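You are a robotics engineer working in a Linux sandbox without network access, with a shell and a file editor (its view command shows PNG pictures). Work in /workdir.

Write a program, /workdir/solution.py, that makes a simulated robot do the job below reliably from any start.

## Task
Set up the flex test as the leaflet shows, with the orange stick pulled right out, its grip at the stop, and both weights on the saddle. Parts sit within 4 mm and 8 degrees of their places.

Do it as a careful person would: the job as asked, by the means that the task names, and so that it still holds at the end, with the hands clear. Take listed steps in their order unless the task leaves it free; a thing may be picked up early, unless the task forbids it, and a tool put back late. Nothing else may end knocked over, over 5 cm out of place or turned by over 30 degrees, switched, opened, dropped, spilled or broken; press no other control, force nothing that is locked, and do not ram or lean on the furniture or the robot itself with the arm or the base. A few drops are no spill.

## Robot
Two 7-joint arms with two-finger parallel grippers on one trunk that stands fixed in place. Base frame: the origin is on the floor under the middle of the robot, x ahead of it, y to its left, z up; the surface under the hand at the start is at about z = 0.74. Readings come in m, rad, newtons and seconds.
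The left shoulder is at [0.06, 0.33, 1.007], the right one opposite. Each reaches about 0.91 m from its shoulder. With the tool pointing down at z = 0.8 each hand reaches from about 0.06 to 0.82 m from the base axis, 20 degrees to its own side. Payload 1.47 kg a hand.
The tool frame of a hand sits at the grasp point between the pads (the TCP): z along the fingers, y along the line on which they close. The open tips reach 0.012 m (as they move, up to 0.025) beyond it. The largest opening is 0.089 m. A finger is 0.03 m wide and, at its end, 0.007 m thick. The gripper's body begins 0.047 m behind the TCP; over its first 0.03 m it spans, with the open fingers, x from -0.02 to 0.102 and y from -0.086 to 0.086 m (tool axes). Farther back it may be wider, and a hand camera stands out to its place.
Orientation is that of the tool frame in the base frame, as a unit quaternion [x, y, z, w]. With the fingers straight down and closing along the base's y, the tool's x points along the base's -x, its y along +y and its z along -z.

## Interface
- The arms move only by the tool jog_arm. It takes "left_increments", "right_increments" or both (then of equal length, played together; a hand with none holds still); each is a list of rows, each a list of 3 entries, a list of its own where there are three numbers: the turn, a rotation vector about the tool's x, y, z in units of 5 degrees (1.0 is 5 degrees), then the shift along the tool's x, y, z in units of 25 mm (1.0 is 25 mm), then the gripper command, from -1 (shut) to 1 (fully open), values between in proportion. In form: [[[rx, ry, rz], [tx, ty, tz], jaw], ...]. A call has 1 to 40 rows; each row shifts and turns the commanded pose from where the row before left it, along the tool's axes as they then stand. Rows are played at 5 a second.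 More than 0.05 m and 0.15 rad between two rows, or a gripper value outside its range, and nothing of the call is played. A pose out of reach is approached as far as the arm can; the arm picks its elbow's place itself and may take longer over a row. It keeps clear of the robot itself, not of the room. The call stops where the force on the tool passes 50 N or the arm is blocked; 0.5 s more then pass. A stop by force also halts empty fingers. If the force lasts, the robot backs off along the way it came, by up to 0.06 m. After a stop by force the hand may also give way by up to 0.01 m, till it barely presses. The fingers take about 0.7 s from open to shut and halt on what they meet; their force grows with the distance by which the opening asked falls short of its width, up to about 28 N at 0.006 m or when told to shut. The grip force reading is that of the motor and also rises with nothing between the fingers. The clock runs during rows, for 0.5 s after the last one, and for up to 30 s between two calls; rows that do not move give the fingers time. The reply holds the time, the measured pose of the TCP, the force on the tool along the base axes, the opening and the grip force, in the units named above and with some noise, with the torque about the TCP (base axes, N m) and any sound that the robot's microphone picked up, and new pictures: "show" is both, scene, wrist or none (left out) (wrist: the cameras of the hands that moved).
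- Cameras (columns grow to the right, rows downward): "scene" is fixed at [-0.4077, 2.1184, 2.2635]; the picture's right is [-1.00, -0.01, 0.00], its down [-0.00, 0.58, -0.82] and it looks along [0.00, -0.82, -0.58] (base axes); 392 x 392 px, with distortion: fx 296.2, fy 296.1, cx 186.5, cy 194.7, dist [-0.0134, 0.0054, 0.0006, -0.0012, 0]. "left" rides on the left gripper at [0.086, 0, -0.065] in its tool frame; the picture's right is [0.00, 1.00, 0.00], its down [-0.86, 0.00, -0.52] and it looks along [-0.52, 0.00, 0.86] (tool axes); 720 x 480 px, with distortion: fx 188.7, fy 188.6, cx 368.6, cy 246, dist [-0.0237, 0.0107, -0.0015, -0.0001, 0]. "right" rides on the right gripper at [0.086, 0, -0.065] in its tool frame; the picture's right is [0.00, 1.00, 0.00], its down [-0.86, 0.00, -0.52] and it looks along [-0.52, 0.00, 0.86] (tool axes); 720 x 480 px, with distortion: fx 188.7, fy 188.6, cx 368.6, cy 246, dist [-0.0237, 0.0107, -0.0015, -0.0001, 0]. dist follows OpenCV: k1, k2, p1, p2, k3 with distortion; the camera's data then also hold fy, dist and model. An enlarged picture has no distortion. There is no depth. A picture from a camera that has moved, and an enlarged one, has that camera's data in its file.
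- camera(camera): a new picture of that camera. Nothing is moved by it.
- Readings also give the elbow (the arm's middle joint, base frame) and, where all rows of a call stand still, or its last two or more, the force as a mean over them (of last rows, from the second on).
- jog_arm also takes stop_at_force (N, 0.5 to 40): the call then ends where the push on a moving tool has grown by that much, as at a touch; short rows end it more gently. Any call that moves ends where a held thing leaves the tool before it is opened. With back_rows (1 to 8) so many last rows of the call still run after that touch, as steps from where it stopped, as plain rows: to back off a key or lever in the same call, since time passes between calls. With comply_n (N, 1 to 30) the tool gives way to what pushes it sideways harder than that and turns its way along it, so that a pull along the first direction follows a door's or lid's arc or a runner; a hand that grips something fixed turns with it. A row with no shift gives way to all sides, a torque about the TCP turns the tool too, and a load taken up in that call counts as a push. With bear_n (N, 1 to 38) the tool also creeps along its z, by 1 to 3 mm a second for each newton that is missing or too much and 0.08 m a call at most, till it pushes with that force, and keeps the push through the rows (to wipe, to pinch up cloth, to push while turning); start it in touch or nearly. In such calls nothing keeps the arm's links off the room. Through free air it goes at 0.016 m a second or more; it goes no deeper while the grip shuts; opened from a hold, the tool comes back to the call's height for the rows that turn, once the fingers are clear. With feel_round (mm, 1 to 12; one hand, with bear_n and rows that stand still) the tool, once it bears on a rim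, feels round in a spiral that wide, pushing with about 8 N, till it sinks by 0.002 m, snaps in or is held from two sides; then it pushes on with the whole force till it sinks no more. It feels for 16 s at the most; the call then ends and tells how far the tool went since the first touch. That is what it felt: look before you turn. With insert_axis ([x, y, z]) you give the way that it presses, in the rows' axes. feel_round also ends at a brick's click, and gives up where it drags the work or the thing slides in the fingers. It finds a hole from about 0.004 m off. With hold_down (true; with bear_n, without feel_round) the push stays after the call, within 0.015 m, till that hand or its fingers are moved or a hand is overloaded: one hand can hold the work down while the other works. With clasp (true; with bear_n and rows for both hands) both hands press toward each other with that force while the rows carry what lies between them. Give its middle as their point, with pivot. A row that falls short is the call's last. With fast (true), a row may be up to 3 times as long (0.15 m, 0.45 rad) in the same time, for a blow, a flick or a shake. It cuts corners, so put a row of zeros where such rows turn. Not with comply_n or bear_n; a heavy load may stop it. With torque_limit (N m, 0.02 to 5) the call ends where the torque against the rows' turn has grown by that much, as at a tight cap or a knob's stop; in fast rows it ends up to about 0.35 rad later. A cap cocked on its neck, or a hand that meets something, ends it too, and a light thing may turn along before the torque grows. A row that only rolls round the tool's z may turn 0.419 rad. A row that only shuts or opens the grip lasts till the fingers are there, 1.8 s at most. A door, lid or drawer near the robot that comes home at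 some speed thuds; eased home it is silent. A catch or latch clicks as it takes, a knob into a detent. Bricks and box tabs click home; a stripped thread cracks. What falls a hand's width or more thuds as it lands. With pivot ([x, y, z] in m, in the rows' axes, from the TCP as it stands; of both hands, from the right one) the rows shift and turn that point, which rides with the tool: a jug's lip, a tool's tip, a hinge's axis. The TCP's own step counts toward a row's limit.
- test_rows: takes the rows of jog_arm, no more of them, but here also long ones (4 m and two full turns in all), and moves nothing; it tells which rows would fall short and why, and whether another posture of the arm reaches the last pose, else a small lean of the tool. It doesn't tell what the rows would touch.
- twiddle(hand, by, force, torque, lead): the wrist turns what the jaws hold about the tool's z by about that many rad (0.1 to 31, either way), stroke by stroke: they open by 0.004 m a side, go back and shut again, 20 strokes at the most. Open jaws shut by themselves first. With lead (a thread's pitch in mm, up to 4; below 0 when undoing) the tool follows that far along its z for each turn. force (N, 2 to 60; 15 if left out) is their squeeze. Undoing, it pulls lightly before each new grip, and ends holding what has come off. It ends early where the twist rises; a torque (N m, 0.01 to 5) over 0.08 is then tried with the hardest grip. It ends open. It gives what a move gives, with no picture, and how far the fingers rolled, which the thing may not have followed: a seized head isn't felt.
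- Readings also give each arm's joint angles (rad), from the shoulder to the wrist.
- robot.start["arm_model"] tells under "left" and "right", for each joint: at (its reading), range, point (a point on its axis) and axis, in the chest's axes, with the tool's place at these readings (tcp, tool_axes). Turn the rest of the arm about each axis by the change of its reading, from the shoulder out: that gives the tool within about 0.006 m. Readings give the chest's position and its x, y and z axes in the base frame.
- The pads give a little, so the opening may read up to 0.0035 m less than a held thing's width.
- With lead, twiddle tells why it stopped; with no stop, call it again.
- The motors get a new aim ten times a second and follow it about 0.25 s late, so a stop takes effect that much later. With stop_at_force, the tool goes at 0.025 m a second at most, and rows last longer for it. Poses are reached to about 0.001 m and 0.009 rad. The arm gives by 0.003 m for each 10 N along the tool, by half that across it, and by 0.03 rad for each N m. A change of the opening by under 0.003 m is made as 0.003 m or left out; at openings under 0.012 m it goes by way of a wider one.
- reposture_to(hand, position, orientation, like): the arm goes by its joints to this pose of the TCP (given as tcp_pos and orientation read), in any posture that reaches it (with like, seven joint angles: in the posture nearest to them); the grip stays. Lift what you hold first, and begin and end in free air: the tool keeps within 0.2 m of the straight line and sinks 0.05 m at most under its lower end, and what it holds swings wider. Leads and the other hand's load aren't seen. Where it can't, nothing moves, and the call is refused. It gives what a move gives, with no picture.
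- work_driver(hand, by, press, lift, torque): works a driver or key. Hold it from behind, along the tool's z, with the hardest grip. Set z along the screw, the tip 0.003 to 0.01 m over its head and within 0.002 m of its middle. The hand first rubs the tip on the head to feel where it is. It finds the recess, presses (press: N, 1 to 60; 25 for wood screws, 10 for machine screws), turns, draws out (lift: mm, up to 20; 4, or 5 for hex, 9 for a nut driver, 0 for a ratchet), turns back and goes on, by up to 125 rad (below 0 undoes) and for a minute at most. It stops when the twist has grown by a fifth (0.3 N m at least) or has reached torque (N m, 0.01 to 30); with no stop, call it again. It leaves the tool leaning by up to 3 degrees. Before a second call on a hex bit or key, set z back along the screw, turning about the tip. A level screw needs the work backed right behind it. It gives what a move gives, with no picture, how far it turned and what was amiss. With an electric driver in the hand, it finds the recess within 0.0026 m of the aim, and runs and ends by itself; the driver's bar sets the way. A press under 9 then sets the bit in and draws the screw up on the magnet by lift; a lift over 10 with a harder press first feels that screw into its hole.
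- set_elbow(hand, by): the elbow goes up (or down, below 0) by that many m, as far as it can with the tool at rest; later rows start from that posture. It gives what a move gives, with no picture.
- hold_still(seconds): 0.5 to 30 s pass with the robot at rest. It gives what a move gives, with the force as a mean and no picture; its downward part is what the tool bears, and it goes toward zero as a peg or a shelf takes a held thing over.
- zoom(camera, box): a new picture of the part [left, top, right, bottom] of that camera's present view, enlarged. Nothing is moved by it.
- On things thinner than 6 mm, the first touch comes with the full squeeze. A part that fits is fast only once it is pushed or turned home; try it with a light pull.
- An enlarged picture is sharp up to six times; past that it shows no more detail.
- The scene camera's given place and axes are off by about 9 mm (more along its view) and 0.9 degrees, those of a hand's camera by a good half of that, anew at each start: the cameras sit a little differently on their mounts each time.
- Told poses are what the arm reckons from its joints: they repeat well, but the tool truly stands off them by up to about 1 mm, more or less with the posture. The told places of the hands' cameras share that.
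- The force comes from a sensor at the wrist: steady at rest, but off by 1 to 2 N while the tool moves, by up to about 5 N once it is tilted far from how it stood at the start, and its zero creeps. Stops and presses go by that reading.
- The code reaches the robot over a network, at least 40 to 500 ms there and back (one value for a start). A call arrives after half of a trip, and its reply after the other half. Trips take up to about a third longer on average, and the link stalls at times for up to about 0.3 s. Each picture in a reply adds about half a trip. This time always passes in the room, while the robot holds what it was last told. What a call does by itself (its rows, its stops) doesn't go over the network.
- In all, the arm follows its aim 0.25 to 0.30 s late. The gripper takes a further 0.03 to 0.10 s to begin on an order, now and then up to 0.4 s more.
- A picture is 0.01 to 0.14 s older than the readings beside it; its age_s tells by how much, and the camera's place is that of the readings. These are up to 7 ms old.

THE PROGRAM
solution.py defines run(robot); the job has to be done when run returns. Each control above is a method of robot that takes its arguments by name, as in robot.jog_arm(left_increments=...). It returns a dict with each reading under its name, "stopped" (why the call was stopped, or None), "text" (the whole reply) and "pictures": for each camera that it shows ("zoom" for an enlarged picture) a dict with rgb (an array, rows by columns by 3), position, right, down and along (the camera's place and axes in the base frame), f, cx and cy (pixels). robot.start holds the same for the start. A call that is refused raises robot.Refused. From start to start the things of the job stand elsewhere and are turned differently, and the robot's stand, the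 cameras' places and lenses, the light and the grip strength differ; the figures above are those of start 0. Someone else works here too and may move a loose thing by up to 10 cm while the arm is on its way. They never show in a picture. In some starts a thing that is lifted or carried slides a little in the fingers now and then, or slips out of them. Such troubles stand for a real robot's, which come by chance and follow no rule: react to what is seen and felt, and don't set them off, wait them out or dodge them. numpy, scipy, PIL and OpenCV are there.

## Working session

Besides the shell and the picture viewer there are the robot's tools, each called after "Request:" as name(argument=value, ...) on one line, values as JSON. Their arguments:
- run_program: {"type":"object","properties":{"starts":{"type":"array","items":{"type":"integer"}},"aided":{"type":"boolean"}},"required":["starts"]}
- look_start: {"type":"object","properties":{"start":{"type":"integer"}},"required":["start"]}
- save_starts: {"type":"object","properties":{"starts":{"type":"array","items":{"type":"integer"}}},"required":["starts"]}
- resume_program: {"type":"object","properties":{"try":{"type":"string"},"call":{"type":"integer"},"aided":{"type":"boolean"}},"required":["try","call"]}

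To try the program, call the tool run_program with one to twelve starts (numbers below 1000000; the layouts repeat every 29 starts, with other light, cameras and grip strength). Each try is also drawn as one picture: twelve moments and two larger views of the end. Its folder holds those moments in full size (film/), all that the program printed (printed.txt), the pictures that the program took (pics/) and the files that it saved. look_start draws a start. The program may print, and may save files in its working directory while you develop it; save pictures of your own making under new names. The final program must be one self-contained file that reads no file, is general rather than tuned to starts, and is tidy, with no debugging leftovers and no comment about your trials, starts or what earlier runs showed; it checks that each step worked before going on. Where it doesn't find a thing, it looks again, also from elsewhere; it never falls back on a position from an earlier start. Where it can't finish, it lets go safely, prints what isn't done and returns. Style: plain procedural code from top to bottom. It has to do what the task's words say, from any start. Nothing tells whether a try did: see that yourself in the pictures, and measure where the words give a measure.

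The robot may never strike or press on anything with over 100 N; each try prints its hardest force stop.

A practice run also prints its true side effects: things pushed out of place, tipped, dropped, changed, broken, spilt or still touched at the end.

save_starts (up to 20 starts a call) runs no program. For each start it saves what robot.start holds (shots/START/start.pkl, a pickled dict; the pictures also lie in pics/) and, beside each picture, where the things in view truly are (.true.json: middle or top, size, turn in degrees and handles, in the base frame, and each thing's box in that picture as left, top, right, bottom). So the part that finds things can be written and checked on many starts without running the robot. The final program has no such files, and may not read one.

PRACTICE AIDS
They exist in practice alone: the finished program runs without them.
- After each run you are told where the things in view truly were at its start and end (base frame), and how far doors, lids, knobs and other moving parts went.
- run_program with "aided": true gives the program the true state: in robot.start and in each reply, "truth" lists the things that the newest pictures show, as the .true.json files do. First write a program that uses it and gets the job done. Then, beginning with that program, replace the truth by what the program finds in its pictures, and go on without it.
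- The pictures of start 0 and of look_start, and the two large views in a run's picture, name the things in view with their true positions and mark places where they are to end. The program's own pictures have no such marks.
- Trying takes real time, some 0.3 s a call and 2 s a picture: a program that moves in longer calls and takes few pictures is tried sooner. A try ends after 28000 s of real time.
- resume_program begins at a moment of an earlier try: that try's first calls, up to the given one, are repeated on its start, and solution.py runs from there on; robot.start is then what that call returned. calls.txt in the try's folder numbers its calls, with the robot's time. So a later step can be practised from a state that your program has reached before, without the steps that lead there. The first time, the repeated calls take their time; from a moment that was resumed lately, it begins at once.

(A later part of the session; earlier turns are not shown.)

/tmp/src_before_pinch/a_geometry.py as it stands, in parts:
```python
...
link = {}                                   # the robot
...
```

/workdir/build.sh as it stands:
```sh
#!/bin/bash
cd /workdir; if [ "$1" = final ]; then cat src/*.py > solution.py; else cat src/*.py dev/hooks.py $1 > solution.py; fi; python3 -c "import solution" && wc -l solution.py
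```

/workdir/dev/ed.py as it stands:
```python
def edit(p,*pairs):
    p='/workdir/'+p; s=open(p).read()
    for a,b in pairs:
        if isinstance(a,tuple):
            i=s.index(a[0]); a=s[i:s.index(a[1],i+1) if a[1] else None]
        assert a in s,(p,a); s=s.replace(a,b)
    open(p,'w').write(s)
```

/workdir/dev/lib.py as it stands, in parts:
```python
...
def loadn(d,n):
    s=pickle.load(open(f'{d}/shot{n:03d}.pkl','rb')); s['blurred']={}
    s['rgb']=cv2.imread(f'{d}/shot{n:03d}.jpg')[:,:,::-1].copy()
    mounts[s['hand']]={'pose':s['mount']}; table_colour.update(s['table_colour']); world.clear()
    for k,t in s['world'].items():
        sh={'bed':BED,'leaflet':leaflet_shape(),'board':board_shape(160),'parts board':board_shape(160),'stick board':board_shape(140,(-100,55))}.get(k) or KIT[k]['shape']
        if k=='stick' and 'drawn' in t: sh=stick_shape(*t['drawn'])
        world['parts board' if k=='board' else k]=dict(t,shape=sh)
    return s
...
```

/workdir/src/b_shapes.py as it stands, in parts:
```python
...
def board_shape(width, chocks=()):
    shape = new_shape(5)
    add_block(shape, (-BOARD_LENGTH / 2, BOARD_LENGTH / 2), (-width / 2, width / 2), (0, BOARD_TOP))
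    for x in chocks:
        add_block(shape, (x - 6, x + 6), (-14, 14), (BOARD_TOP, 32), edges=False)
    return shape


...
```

```bash
cd /workdir && cat dev/resume.py; for s in 52 57 63 79; do grep -E "FAULT|find \[" runs/029_start$s/log.txt | cut -c1-70 | awk '/FAULT/{n=0} {if(n++<3)print}' | tail -3; done
```

```text
# resume.py RUN n "code": writes dev/run_r.py that restores the beliefs at shot n of that run and runs code
import glob,pickle,sys,os,base64,textwrap
d=glob.glob('/workdir/runs/'+sys.argv[1]+'*')[0]; n=int(sys.argv[2])
mo={}
for f in sorted(glob.glob(d+'/shot*.pkl')):
    k=int(os.path.basename(f)[4:-4])
    if k<=n: s=pickle.load(open(f,'rb')); mo.update(s.get('mounts') or {s['hand']:s['mount']})
blob=base64.b64encode(pickle.dumps({'mounts':mo,'world':s['world'],'tc':s['table_colour'],'mounted':s.get('mounted',[])})).decode()
open('/workdir/dev/run_r.py','w').write(f'''
def run(robot):
    import base64
    B=_pk.loads(base64.b64decode("{blob}"))
    link['robot']=robot; state.update({{k:v for k,v in robot.start.items() if k!='pictures'}}); link['wide']={{}}
    table_colour.update(B['tc'])
    call('hold_still',seconds=0.5)
    for h in SIDE: mounts[h]={{'pose':B['mounts'][h]}}; bias[h]=np.zeros(3); jaws[h]=opening(h)
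    for k,t in B['world'].items():
        sh={{'bed':BED,'leaflet':leaflet_shape(),'board':board_shape(300,160)}}.get(k) or KIT[k]['shape']
        if k=='stick' and 'drawn' in t: sh=stick_shape(*t['drawn'])
        world[k]=dict(t,shape=sh)
        if t['hand']: jaws[t['hand']]=0
    mounted.extend(B['mounted'])
    for h in SIDE: link['wide'][h]=shoot(h)
    try:
{textwrap.indent(sys.argv[3],' '*8)}
    except Trouble as e: print('TROUBLE',e)
''')
os.system('/workdir/build.sh dev/run_r.py')
[190.3 #96] FAULT tip rest at [ 0.65 -0.04  0.84]
[206.1 #103] find ['bed'] bed at [645.  167.9 794.4] yaw -88.6 tilt 0.
[237.9 #120] find ['tip rest', 'stick', 'saddle', 'first weight', 'sec
[336.8 #165] FAULT saddle at [ 0.71 -0.06  0.88]
[352.3 #172] find ['bed'] bed at [656.1 118.2 794.7] yaw -87.6 tilt 0.
[370.8 #182] find ['saddle', 'first weight', 'second weight'] bed at [
[361.2 #197] FAULT saddle at [0.56 0.19 0.9 ]
[376.9 #204] find ['bed'] bed at [566.5 217.1 793.9] yaw -85.4 tilt 0.
[393.0 #214] find ['saddle', 'first weight', 'second weight'] bed at [
[240.9 #132] FAULT stick at [0.66 0.45 0.84]
[255.5 #140] find ['bed'] bed at [596.9 167.1 794.8] yaw 90.0 tilt 0.3
[258.5 #143] find ['stick'] bed at [596.9 167.1 794.8] yaw 90.0 tilt 0
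```

```bash
cd /workdir && python3 - <<'E'
exec(open('/workdir/dev/ed.py').read())
edit('dev/resume.py',("; link['wide']={{}}",""),("link['wide'][h]","lenses[h]"),
("'board':board_shape(300,160)}}","'board':board_shape(160),'parts board':board_shape(160),'stick board':board_shape(140,(-100,55))}}"),
("world[k]=dict(t,shape=sh)","world['parts board' if k=='board' else k]=dict(t,shape=sh)"))
E
head -3 runs/029_start52/calls.txt | cut -c1-200; for p in "52 237.9" "57 370.8" "63 393.0" "79 255.5"; do set -- $p; grep -F "$2" runs/029_start$1/calls.txt | cut -c1-100 | tail -1; done
python3 dev/resume.py 029_start52 120 "find(['bed','stick board','tip rest']); carry_out('tip rest')"
```

```text
1 1.9 s jog_arm
2 2.2 s zoom
3 2.5 s zoom
133 237.9 s jog_arm
207 370.8 s jog_arm
245 393.0 s camera
161 255.5 s camera
1934 solution.py
```

Request:
resume_program(try="029_start52", call=133, aided=true)

```text
start 52: the program ran to its end; ended at 475 s after 134 calls; force stops 0; side effects: none; picture: runs/030_start52/film.png
truly, at the start (base frame, m): flex test bed middle [0.647, 0.166, 0.797], turned -89.0 degrees; orange test stick middle [0.685, 0.539, 0.775], turned -9.0 degrees; grip rest middle [0.65, -0.15, 0.77], turned -90.0 degrees; tip rest middle [0.701, -0.234, 0.771], turned -105.0 degrees; load saddle middle [0.75, -0.139, 0.777], turned 2.0 degrees; disc weight middle [0.535, 0.006, 0.748], turned 142.0 degrees; disc weight middle [0.441, -0.233, 0.748], turned 113.0 degrees; weight board middle [0.665, -0.19, 0.744], turned -90.0 degrees
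truly, at the end (base frame, m): flex test bed middle [0.647, 0.166, 0.797], turned -89.0 degrees; orange test stick middle [0.685, 0.539, 0.775], turned -9.0 degrees; grip rest middle [0.642, 0.351, 0.781], turned -88.0 degrees; tip rest middle [0.652, -0.039, 0.782], turned -89.0 degrees; load saddle middle [0.75, -0.139, 0.777], turned 2.0 degrees; disc weight middle [0.535, 0.006, 0.748], turned 142.0 degrees; disc weight middle [0.441, -0.233, 0.748], turned 113.0 degrees; weight board middle [0.665, -0.19, 0.744], turned -90.0 degrees; flex test leaflet middle [0.86, 0.141, 0.873], turned -93.0 degrees
truly, parts that move: orange test stick middle section slides from 0 (shut) to 120 (open) mm: 0 at the start, 0 to 0 on the way, 0 at the end; orange test stick tip section slides from 0 (shut) to 120 (open) mm: 0 at the start, 0 to 0 on the way, 0 at the end
Trouble with the tip rest: the right hand did not get through (out of reach)
```

```bash
cd /workdir && cat build.sh && wc -l src/*.py && cat dev/resume.py && cat dev/sum.sh && ls runs | tail -5 && cat runs/030_start52/log.txt | cut -c1-220 | head -120
```

```text
#!/bin/bash
cd /workdir; if [ "$1" = final ]; then cat src/*.py > solution.py; else cat src/*.py dev/hooks.py $1 > solution.py; fi; python3 -c "import solution" && wc -l solution.py
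  193 src/a_geometry.py
  161 src/b_shapes.py
  167 src/c_fit.py
  223 src/c_see.py
  166 src/d_arm.py
  237 src/e_plan.py
  120 src/f_find.py
  198 src/g_parts.py
  273 src/h_stick.py
  105 src/i_main.py
 1843 total
# resume.py RUN n "code": writes dev/run_r.py that restores the beliefs at shot n of that run and runs code
import glob,pickle,sys,os,base64,textwrap
d=glob.glob('/workdir/runs/'+sys.argv[1]+'*')[0]; n=int(sys.argv[2])
mo={}
for f in sorted(glob.glob(d+'/shot*.pkl')):
    k=int(os.path.basename(f)[4:-4])
    if k<=n: s=pickle.load(open(f,'rb')); mo.update(s.get('mounts') or {s['hand']:s['mount']})
blob=base64.b64encode(pickle.dumps({'mounts':mo,'world':s['world'],'tc':s['table_colour'],'mounted':s.get('mounted',[])})).decode()
open('/workdir/dev/run_r.py','w').write(f'''
def run(robot):
    import base64
    B=_pk.loads(base64.b64decode("{blob}"))
    link['robot']=robot; state.update({{k:v for k,v in robot.start.items() if k!='pictures'}})
    table_colour.update(B['tc'])
    call('hold_still',seconds=0.5)
    for h in SIDE: mounts[h]={{'pose':B['mounts'][h]}}; bias[h]=np.zeros(3); jaws[h]=opening(h)
    for k,t in B['world'].items():
        sh={{'bed':BED,'leaflet':leaflet_shape(),'board':board_shape(160),'parts board':board_shape(160),'stick board':board_shape(140,(-100,55))}}.get(k) or KIT[k]['shape']
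        if k=='stick' and 'drawn' in t: sh=stick_shape(*t['drawn'])
        world['parts board' if k=='board' else k]=dict(t,shape=sh)
        if t['hand']: jaws[t['hand']]=0
    mounted.extend(B['mounted'])
    for h in SIDE: lenses[h]=shoot(h)
    try:
{textwrap.indent(sys.argv[3],' '*8)}
    except Trouble as e: print('TROUBLE',e)
''')
os.system('/workdir/build.sh dev/run_r.py')
#!/bin/bash
# sum.sh RUN: one-line-per-event summary
for d in /workdir/runs/$1*; do echo "== $(basename $d) $(grep -c . $d/calls.txt) calls; press: $(grep press_home $d/log.txt | sed -E 's/.*(left|right) (True|False) calls ([0-9]+).*/\1\2\3/; s/left/L/; s/right/R/; s/True//; s/False/!/' | tr '\n' ' ') gap: $(grep stick_is_laid $d/log.txt | sed -E 's/.*(True|False) \[ *([-0-9.]+).*/\1/' | tr '\n' ' ')"
grep -E "FAULT|TROUBLE|CANNOT|REPOSTURE|out of reach|left the tool|thud" $d/log.txt | sed -E 's/ F \[.*J \[[^]]*\]//' | cut -c1-${2:-170}; done
029_start63
029_start75
029_start79
029_start82
030_start52
[241.6 #4]   jog left 4 {} [0.52, 0.2398, 1.0812] F [-0.2, -0.1, -0.2] J [  45   -3  -33  101   -1   81 -165] w 0.0404 0.2  
[241.6 #6] best_fit    score 0.38 (0.5s)
[241.6 #7] best_fit    score 0.42 (0.5s)
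[241.6 #8] best_fit    score 0.38 (0.5s)
[241.6 #9] best_fit    score 0.18 (0.5s)
[249.0 #11]   jog right 4 {} [0.5205, -0.171, 1.0804] F [0.2, -0.1, 0.1] J [  48    2  -29   96    1   82 -165] w 0.0883 0.0  
[249.0 #13] best_fit    score 0.40 (0.5s)
[249.0 #14] best_fit    score 0.40 (0.5s)
[249.0 #15] best_fit    score 0.41 (0.5s)
[249.0 #16] best_fit    score 0.15 (0.4s)
[249.0 #17] recognise    tip rest n=18 score 0.41 (0.1s)
[249.0 #17] recognise    tip rest n=90 score 0.36 (0.2s)
[249.0 #17] look_at right tip rest False  (1.6s)
[249.0 #18] recognise    tip rest n=18 score 0.31 (0.1s)
[249.0 #18] recognise    tip rest n=90 score 0.89 (0.1s)
[249.0 #18] look_at right tip rest True at [658.1 -58.6 769.2] yaw 43.0 tilt 89.6 | err [ 0.1  1.4 -3.8] tyaw -75.0 ttilt 90 (1.4s)
[260.3 #19]   jog right 23 {} [0.3591, -0.5204, 1.0393] F [0.3, 0.2, -0.1] J [  9 -30 -33 128 -16  78 -47] w 0.0883 0.1  
[263.9 #20]   jog left 13 {} [0.4997, 0.4194, 1.0521] F [-0.6, -0.2, -0.5] J [  30   -8  -38  109   -5   77 -112] w 0.0404 0.1  
[263.9 #22] best_fit    score 0.52 (0.4s)
[263.9 #23] best_fit    score 0.55 (0.4s)
[263.9 #24] best_fit    score 0.12 (0.6s)
[263.9 #25] best_fit    score 0.11 (0.5s)
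[272.0 #26]   jog left 13 {} [0.3606, 0.5806, 1.0406] F [-0.1, -0.3, -0.2] J [  9 -24 -41 122 -16  77 -56] w 0.0404 0.1  
[275.4 #27]   jog right 12 {} [0.5204, -0.2008, 1.0505] F [0.2, -0.1, -0.1] J [ 35   0 -19 103   0  77 -84] w 0.0883 0.0  
[275.4 #29] best_fit    score 0.18 (0.5s)
[275.4 #30] best_fit    score 0.08 (0.5s)
[275.4 #31] best_fit    score 0.23 (0.5s)
[275.4 #32] best_fit    score 0.24 (0.5s)
[283.2 #33]   jog right 12 {} [0.3588, -0.5207, 1.0387] F [0.4, -0.1, 0.2] J [  9 -30 -33 128 -16  78 -47] w 0.0883 0.1  
[287.0 #34]   jog left 14 {} [0.5009, 0.2007, 1.0524] F [-0.2, -0.2, -0.3] J [ 21  -4  -4 108   0  76  17] w 0.0404 0.1  
[287.0 #36] best_fit    score 0.36 (0.6s)
[287.0 #37] best_fit    score 1.00 (0.5s)
[287.0 #37] find ['bed', 'stick board', 'tip rest'] bed at [646.2 167.1 795.1] yaw -88.4 tilt 0.1 | err [-0.8  1.1 -1.9] tyaw -89.0 ttilt 0 known ['leaflet', 'parts board', 'grip rest', 'stick', 'saddle', 'first weight',
[287.0 #37] plan_pick tip rest right direct False cost 1.5 w 0.043 room 0.008 lean 12 yaw 136 (2.6s)
[296.1 #38]   jog left 14 {} [0.3593, 0.5803, 1.0403] F [-0.4, -0.3, -0.5] J [ 10 -24 -41 122 -16  77 -56] w 0.0404 0.0  
[301.3 #39]   jog right 18 {} [0.6556, -0.0616, 0.865] F [0.3, 0.2, -0.2] J [30 34 -9 91 14 46 58] w 0.0516 0.0  
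[301.3 #40] recognise    tip rest n=18 score 0.29 (0.1s)
[301.3 #40] recognise    tip rest n=36 score 0.19 (0.1s)
[301.3 #40] recognise    tip rest n=90 score 0.88 (0.1s)
[301.3 #40] look_at right tip rest True at [657.9 -59.4 772. ] yaw -90.2 tilt 90.3 | err [-0.1  0.6 -1. ] tyaw -75.0 ttilt 90 (1.1s)
[301.3 #40] plan_pick tip rest right direct False cost 0.0 w 0.026 room 0.008 lean 0 yaw -133 (2.4s)
[308.8 #41]   jog right 16 {} [0.6687, -0.0497, 0.8674] F [0.3, 0.2, 0.1] J [ 22  46   5  66  -4  68 -20] w 0.0343 0.0  
[314.3 #42]   jog right 23 {'stop_at_force': 5} [0.6683, -0.0495, 0.7992] F [0.3, -0.1, -0.1] J [ 22  51   5  70  -5  60 -19] w 0.0343 0.1  
[315.6 #43]   jog right 3 {'stop_at_force': 4} [0.6685, -0.0492, 0.797] F [0.3, 0.0, -0.1] J [ 22  51   5  70  -5  59 -19] w 0.0343 0.0  
[317.6 #44]   jog right 5 {} [0.6684, -0.0491, 0.797] F [0.1, 0.0, 0.2] J [ 22  51   5  70  -5  59 -19] w 0.026 27.5  
[319.8 #45]   jog right 7 {} [0.6687, -0.0495, 0.8268] F [0.1, 0.2, -0.5] J [ 21  49   5  69  -5  63 -19] w 0.026 27.7  
[319.8 #46] recognise    tip rest n=3 score 0.65 (0.1s)
[319.8 #46] recognise    tip rest n=360 score 0.77 (0.5s)
[319.8 #46] recognise    tip rest n=931 score 0.77 (1.0s)
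[319.8 #46] look_in_hand tip rest grasp [ -24.86    0.42   38.48 -126.55    0.87  127.49] at [657.9 -60.1 801.2] yaw 92.5 tilt 89.5 | err [-0.1  0.9 -1.8] tyaw -76.0 ttilt 90 (2.3s)
[325.8 #47]   jog right 14 {} [0.4074, 0.0071, 0.8427] F [0.2, -0.6, -0.7] J [-13  58  60 155   9 -76 -50] w 0.026 27.9  
[332.4 #48]   jog right 36 {'stop_at_force': 3} [0.4094, 0.0085, 0.7898] F [0.4, -0.5, 0.4] J [ -8  68  50 150   0 -81 -52] w 0.026 28.1 stopped in row 29 (right hand): TOUCH 
[334.4 #49]   jog right 5 {} [0.4094, 0.0085, 0.7898] F [0.4, -0.4, 0.3] J [ -8  68  50 150   0 -81 -52] w 0.04 0.1  
[336.5 #50]   jog right 7 {} [0.409, 0.0082, 0.8596] F [0.3, -0.2, 0.0] J [-14  55  63 156  11 -75 -50] w 0.04 0.0  
[336.5 #51] recognise    tip rest n=18 score 0.80 (0.1s)
[336.5 #51] look_at right tip rest True at [413.5  13.8 762.3] yaw 44.8 tilt 0.0 | err [-0.5  1.8  0.3] tyaw -135.0 ttilt 0 (0.8s)
[336.5 #51] plan_pick tip rest right direct True cost 0.0 w 0.026 room 0.014 lean 0 yaw 135 (0.1s)
[342.8 #52]   jog right 23 {} [0.4129, 0.0123, 0.8464] F [0.2, 0.0, 0.2] J [  8  61  71  84 121 -77 -51] w 0.04 0.1  
[342.8 #53] recognise    tip rest n=18 score 0.93 (0.1s)
[342.8 #53] look_at right tip rest True at [413.5  12.7 762.4] yaw 44.8 tilt 0.0 | err [-0.5  0.7  0.4] tyaw -135.0 ttilt 0 (0.8s)
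[342.8 #53] plan_pick tip rest right direct True cost -1.5 w 0.026 room 0.014 lean 0 yaw 135 (0.2s)
[345.2 #54]   jog right 4 {} [0.4138, 0.0121, 0.8463] F [0.1, 0.1, 0.3] J [  8  61  72  84 121 -77 -52] w 0.04 0.1  
[350.3 #55]   jog right 22 {'stop_at_force': 5} [0.4141, 0.012, 0.78] F [0.2, 0.3, 0.3] J [  9  66  67  86 117 -71 -50] w 0.04 0.1  
[351.9 #56]   jog right 4 {'stop_at_force': 4} [0.414, 0.0126, 0.777] F [0.3, 0.1, 0.3] J [  9  66  66  87 117 -70 -49] w 0.04 0.0  
[354.1 #57]   jog right 5 {} [0.4141, 0.0123, 0.7762] F [0.2, 0.2, 0.4] J [  9  66  66  87 117 -70 -49] w 0.026 28.2  
[356.2 #58]   jog right 7 {} [0.4138, 0.0127, 0.8062] F [0.1, 0.2, -0.3] J [  8  64  68  86 119 -73 -50] w 0.026 27.6  
[356.2 #59] recognise    tip rest n=3 score 0.84 (0.1s)
[356.2 #59] look_in_hand tip rest grasp [-0.14 -1.15 36.28 -0.04 -0.3  90.13] at [413.   14.2 791.8] yaw 44.3 tilt 0.3 | err [-1.   1.2 -0.2] tyaw -136.0 ttilt 0 (1.1s)
[356.2 #59] can_follow CANNOT right [ 0.65 -0.04  0.84] (1.0s)
[356.2 #59] can_follow CANNOT right [ 0.65 -0.04  0.84] (0.6s)
[356.2 #59] can_follow CANNOT right [ 0.65 -0.04  0.84] (0.6s)
[356.2 #59] can_follow CANNOT right [ 0.65 -0.04  0.84] (0.7s)
[356.2 #59] can_follow CANNOT right [ 0.65 -0.04  0.84] (0.5s)
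[356.2 #59] TROUBLE in travel the right hand did not get through (out of reach)
[362.2 #60]   jog right 15 {} [0.4212, 0.0201, 0.8262] F [0.2, 0.5, -0.5] J [   8   71   79   82  111  -82 -139] w 0.026 28.0  
[368.5 #61]   jog right 35 {'stop_at_force': 3} [0.4211, 0.0203, 0.7763] F [0.4, 0.1, 0.5] J [   8   75   75   83  108  -78 -138] w 0.026 28.1 stopped in row 28 (right hand): TOUCH 
[370.5 #62]   jog right 5 {} [0.4211, 0.0203, 0.7763] F [0.2, 0.4, 0.0] J [   8   75   75   83  108  -78 -138] w 0.04 0.0  
[372.7 #63]   jog right 7 {} [0.4204, 0.0196, 0.8469] F [0.2, 0.3, 0.2] J [   8   69   79   80  113  -84 -140] w 0.04 0.1  
[372.7 #64] recognise    tip rest n=18 score 0.92 (0.1s)
[372.7 #64] look_at right tip rest True at [420.7  21.3 762.4] yaw 134.6 tilt 0.0 | err [-0.3  1.3  0.4] tyaw -45.0 ttilt 0 (0.9s)
[375.1 #65]   jog right 5 {} [0.4203, 0.0194, 0.8465] F [0.3, 0.3, 0.2] J [   8   69   80   81  113  -83 -140] w 0.054 0.1  
[377.3 #66]   jog right 7 {} [0.4201, 0.0201, 0.9166] F [0.3, 0.2, 0.1] J [  10   62   79   73  120  -88 -145] w 0.054 0.2  
[380.9 #67]   jog right 17 {} [0.3676, -0.4466, 1.0234] F [0.5, 0.4, 0.0] J [ -86   56  114  113  131  -95 -175] w 0.054 0.1  right hand out of reach, approached as far as the arm can: row 14 (row 14: joint 6, 7 at its e
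[387.2 #68] REPOSTURE right [  9. -30. -33. 128. -16.  78. -47.] None [0.3602, -0.5206, 1.0404]
[392.6 #69]   jog left 22 {} [0.5202, 0.2395, 1.0808] F [-0.3, -0.1, -0.4] J [  49   -2  -37  100   -1   82 -164] w 0.0404 0.0  
[392.6 #71] best_fit    score 0.97 (0.6s)
[392.6 #71] find ['bed'] bed at [645.  168.  794.3] yaw -88.6 tilt 0.2 | err [-2.   2.  -2.7] tyaw -89.0 ttilt 0 known ['leaflet', 'parts board', 'grip rest', 'stick', 'saddle', 'first weight', 'stick board', 'tip rest',
[400.2 #72]   jog left 22 {} [0.3618, 0.5812, 1.0405] F [-0.3, -0.4, -0.2] J [ 10 -24 -42 122 -16  77 -56] w 0.0404 0.2  
[405.0 #73]   jog right 17 {} [0.6295, -0.0722, 0.8874] F [0.1, 0.5, -0.3] J [ 32  35 -10  82   6  63 -35] w 0.0888 0.1  
[405.0 #75] best_fit    score 0.99 (0.4s)
[405.0 #75] refit_bed at [645.8 167.3 795. ] yaw -88.5 tilt 0.2 | err [-1.2  1.3 -2. ] tyaw -89.0 ttilt 0 (1.9s)
[405.0 #76] is_seated tip rest False   (3.2s)
[410.7 #77]   jog right 17 {} [0.3607, -0.5217, 1.0404] F [-0.1, 0.5, 0.0] J [  8 -29 -32 127 -16  78 -48] w 0.0888 0.0  
[416.1 #78]   jog left 22 {} [0.521, 0.2394, 1.0795] F [-0.5, -0.1, -0.3] J [  51   -2  -39  100   -1   82 -165] w 0.0404 0.0  
[416.1 #80] recognise    stick n=216 score 0.94 (0.3s)
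[416.1 #80] look_at left stick True at [680.7 539.  774.3] yaw -9.7 tilt 0.8 | err [-4.3 -0.  -0.7] tyaw -9.0 ttilt 0 (1.2s)
[422.8 #81]   jog right 23 {} [0.5205, -0.1708, 1.0806] F [0.1, 0.2, 0.0] J [  49    2  -31   96    1   82 -164] w 0.0888 0.0  
[422.8 #83] recognise    tip rest n=18 score 0.41 (0.1s)
[422.8 #83] recognise    tip rest n=90 score 0.35 (0.2s)
[422.8 #83] look_at right tip rest False  (1.1s)
[422.8 #84] recognise    tip rest n=18 score 0.91 (0.1s)
[422.8 #84] look_at right tip rest True at [418.9  20.2 762.6] yaw 134.8 tilt 0.0 | err [-2.1  0.2  0.6] tyaw -45.0 ttilt 0 (1.1s)
[422.8 #85] recognise    saddle n=18 score 0.87 (0.2s)
[422.8 #85] recognise    saddle n=36 score 0.87 (0.2s)
[422.8 #85] look_at right saddle True at [ 746.7 -138.   777. ] yaw 2.1 tilt 0.0 | err [-3.3  1.  -0. ] tyaw 2.0 ttilt 0 (1.3s)
[422.8 #86] recognise    first weight n=1 score 0.94 (0.0s)
[422.8 #86] look_at right first weight True at [ 439.8 -232.9  748.3] yaw 0.0 tilt 0.0 | err [-1.2  0.1  0.3] tyaw 113.0 ttilt 0 (1.1s)
[422.8 #87] recognise    second weight n=1 score 0.80 (0.0s)
[422.8 #87] look_at right second weight True at [532.5   6.5 748.4] yaw -0.0 tilt 0.0 | err [-2.5  0.5  0.4] tyaw 142.0 ttilt 0 (1.0s)
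[422.8 #87] find ['tip rest', 'stick', 'saddle', 'first weight', 'second weight'] bed at [645.8 167.3 795. ] yaw -88.5 tilt 0.2 | err [-1.2  1.3 -2. ] tyaw -89.0 ttilt 0 known ['leaflet', 'parts board', 'grip rest', 'sti
[422.8 #87] plan_pick tip rest left direct True cost 0.4 w 0.026 room 0.014 lean 12 yaw -135 (0.2s)
[431.3 #88]   jog right 23 {} [0.3614, -0.5218, 1.0404] F [-0.2, 0.4, -0.1] J [ 10 -30 -34 128 -16  78 -47] w 0.0888 0.0  
[438.9 #89]   jog left 33 {} [0.4178, 0.019, 0.8487] F [-0.1, 0.1, -0.5] J [ 66  11 -21 126 -12  44  99] w 0.0404 0.0  
[438.9 #90] recognise    tip rest n=18 score 0.94 (0.1s)
[438.9 #90] look_at left tip rest True at [420.8  20.6 762.6] yaw 134.9 tilt 0.0 | err [-0.2  0.6  0.6] tyaw -45.0 ttilt 0 (1.1s)
[438.9 #90] plan_pick tip rest left direct True cost -1.1 w 0.026 room 0.014 lean 12 yaw -135 (0.1s)
[441.3 #91]   jog left 4 {} [0.4189, 0.0181, 0.8488] F [-0.1, 0.0, -0.2] J [ 65  11 -21 125 -11  45  98] w 0.0404 0.1  
[446.7 #92]   jog left 23 {'stop_at_force': 5} [0.4193, 0.0182, 0.7829] F [-0.2, 0.2, -0.3] J [ 64  20 -20 127 -10  34  99] w 0.0404 0.1  
[448.5 #93]   jog left 5 {'stop_at_force': 4} [0.4186, 0.0189, 0.779] F [-0.1, -0.1, -0.5] J [ 64  20 -19 127  -9  34  99] w 0.0404 0.0  
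[450.4 #94]   jog left 5 {} [0.4186, 0.0189, 0.7792] F [-0.4, 0.1, -0.1] J [ 64  20 -19 127  -9  34  99] w 0.026 27.7  
```

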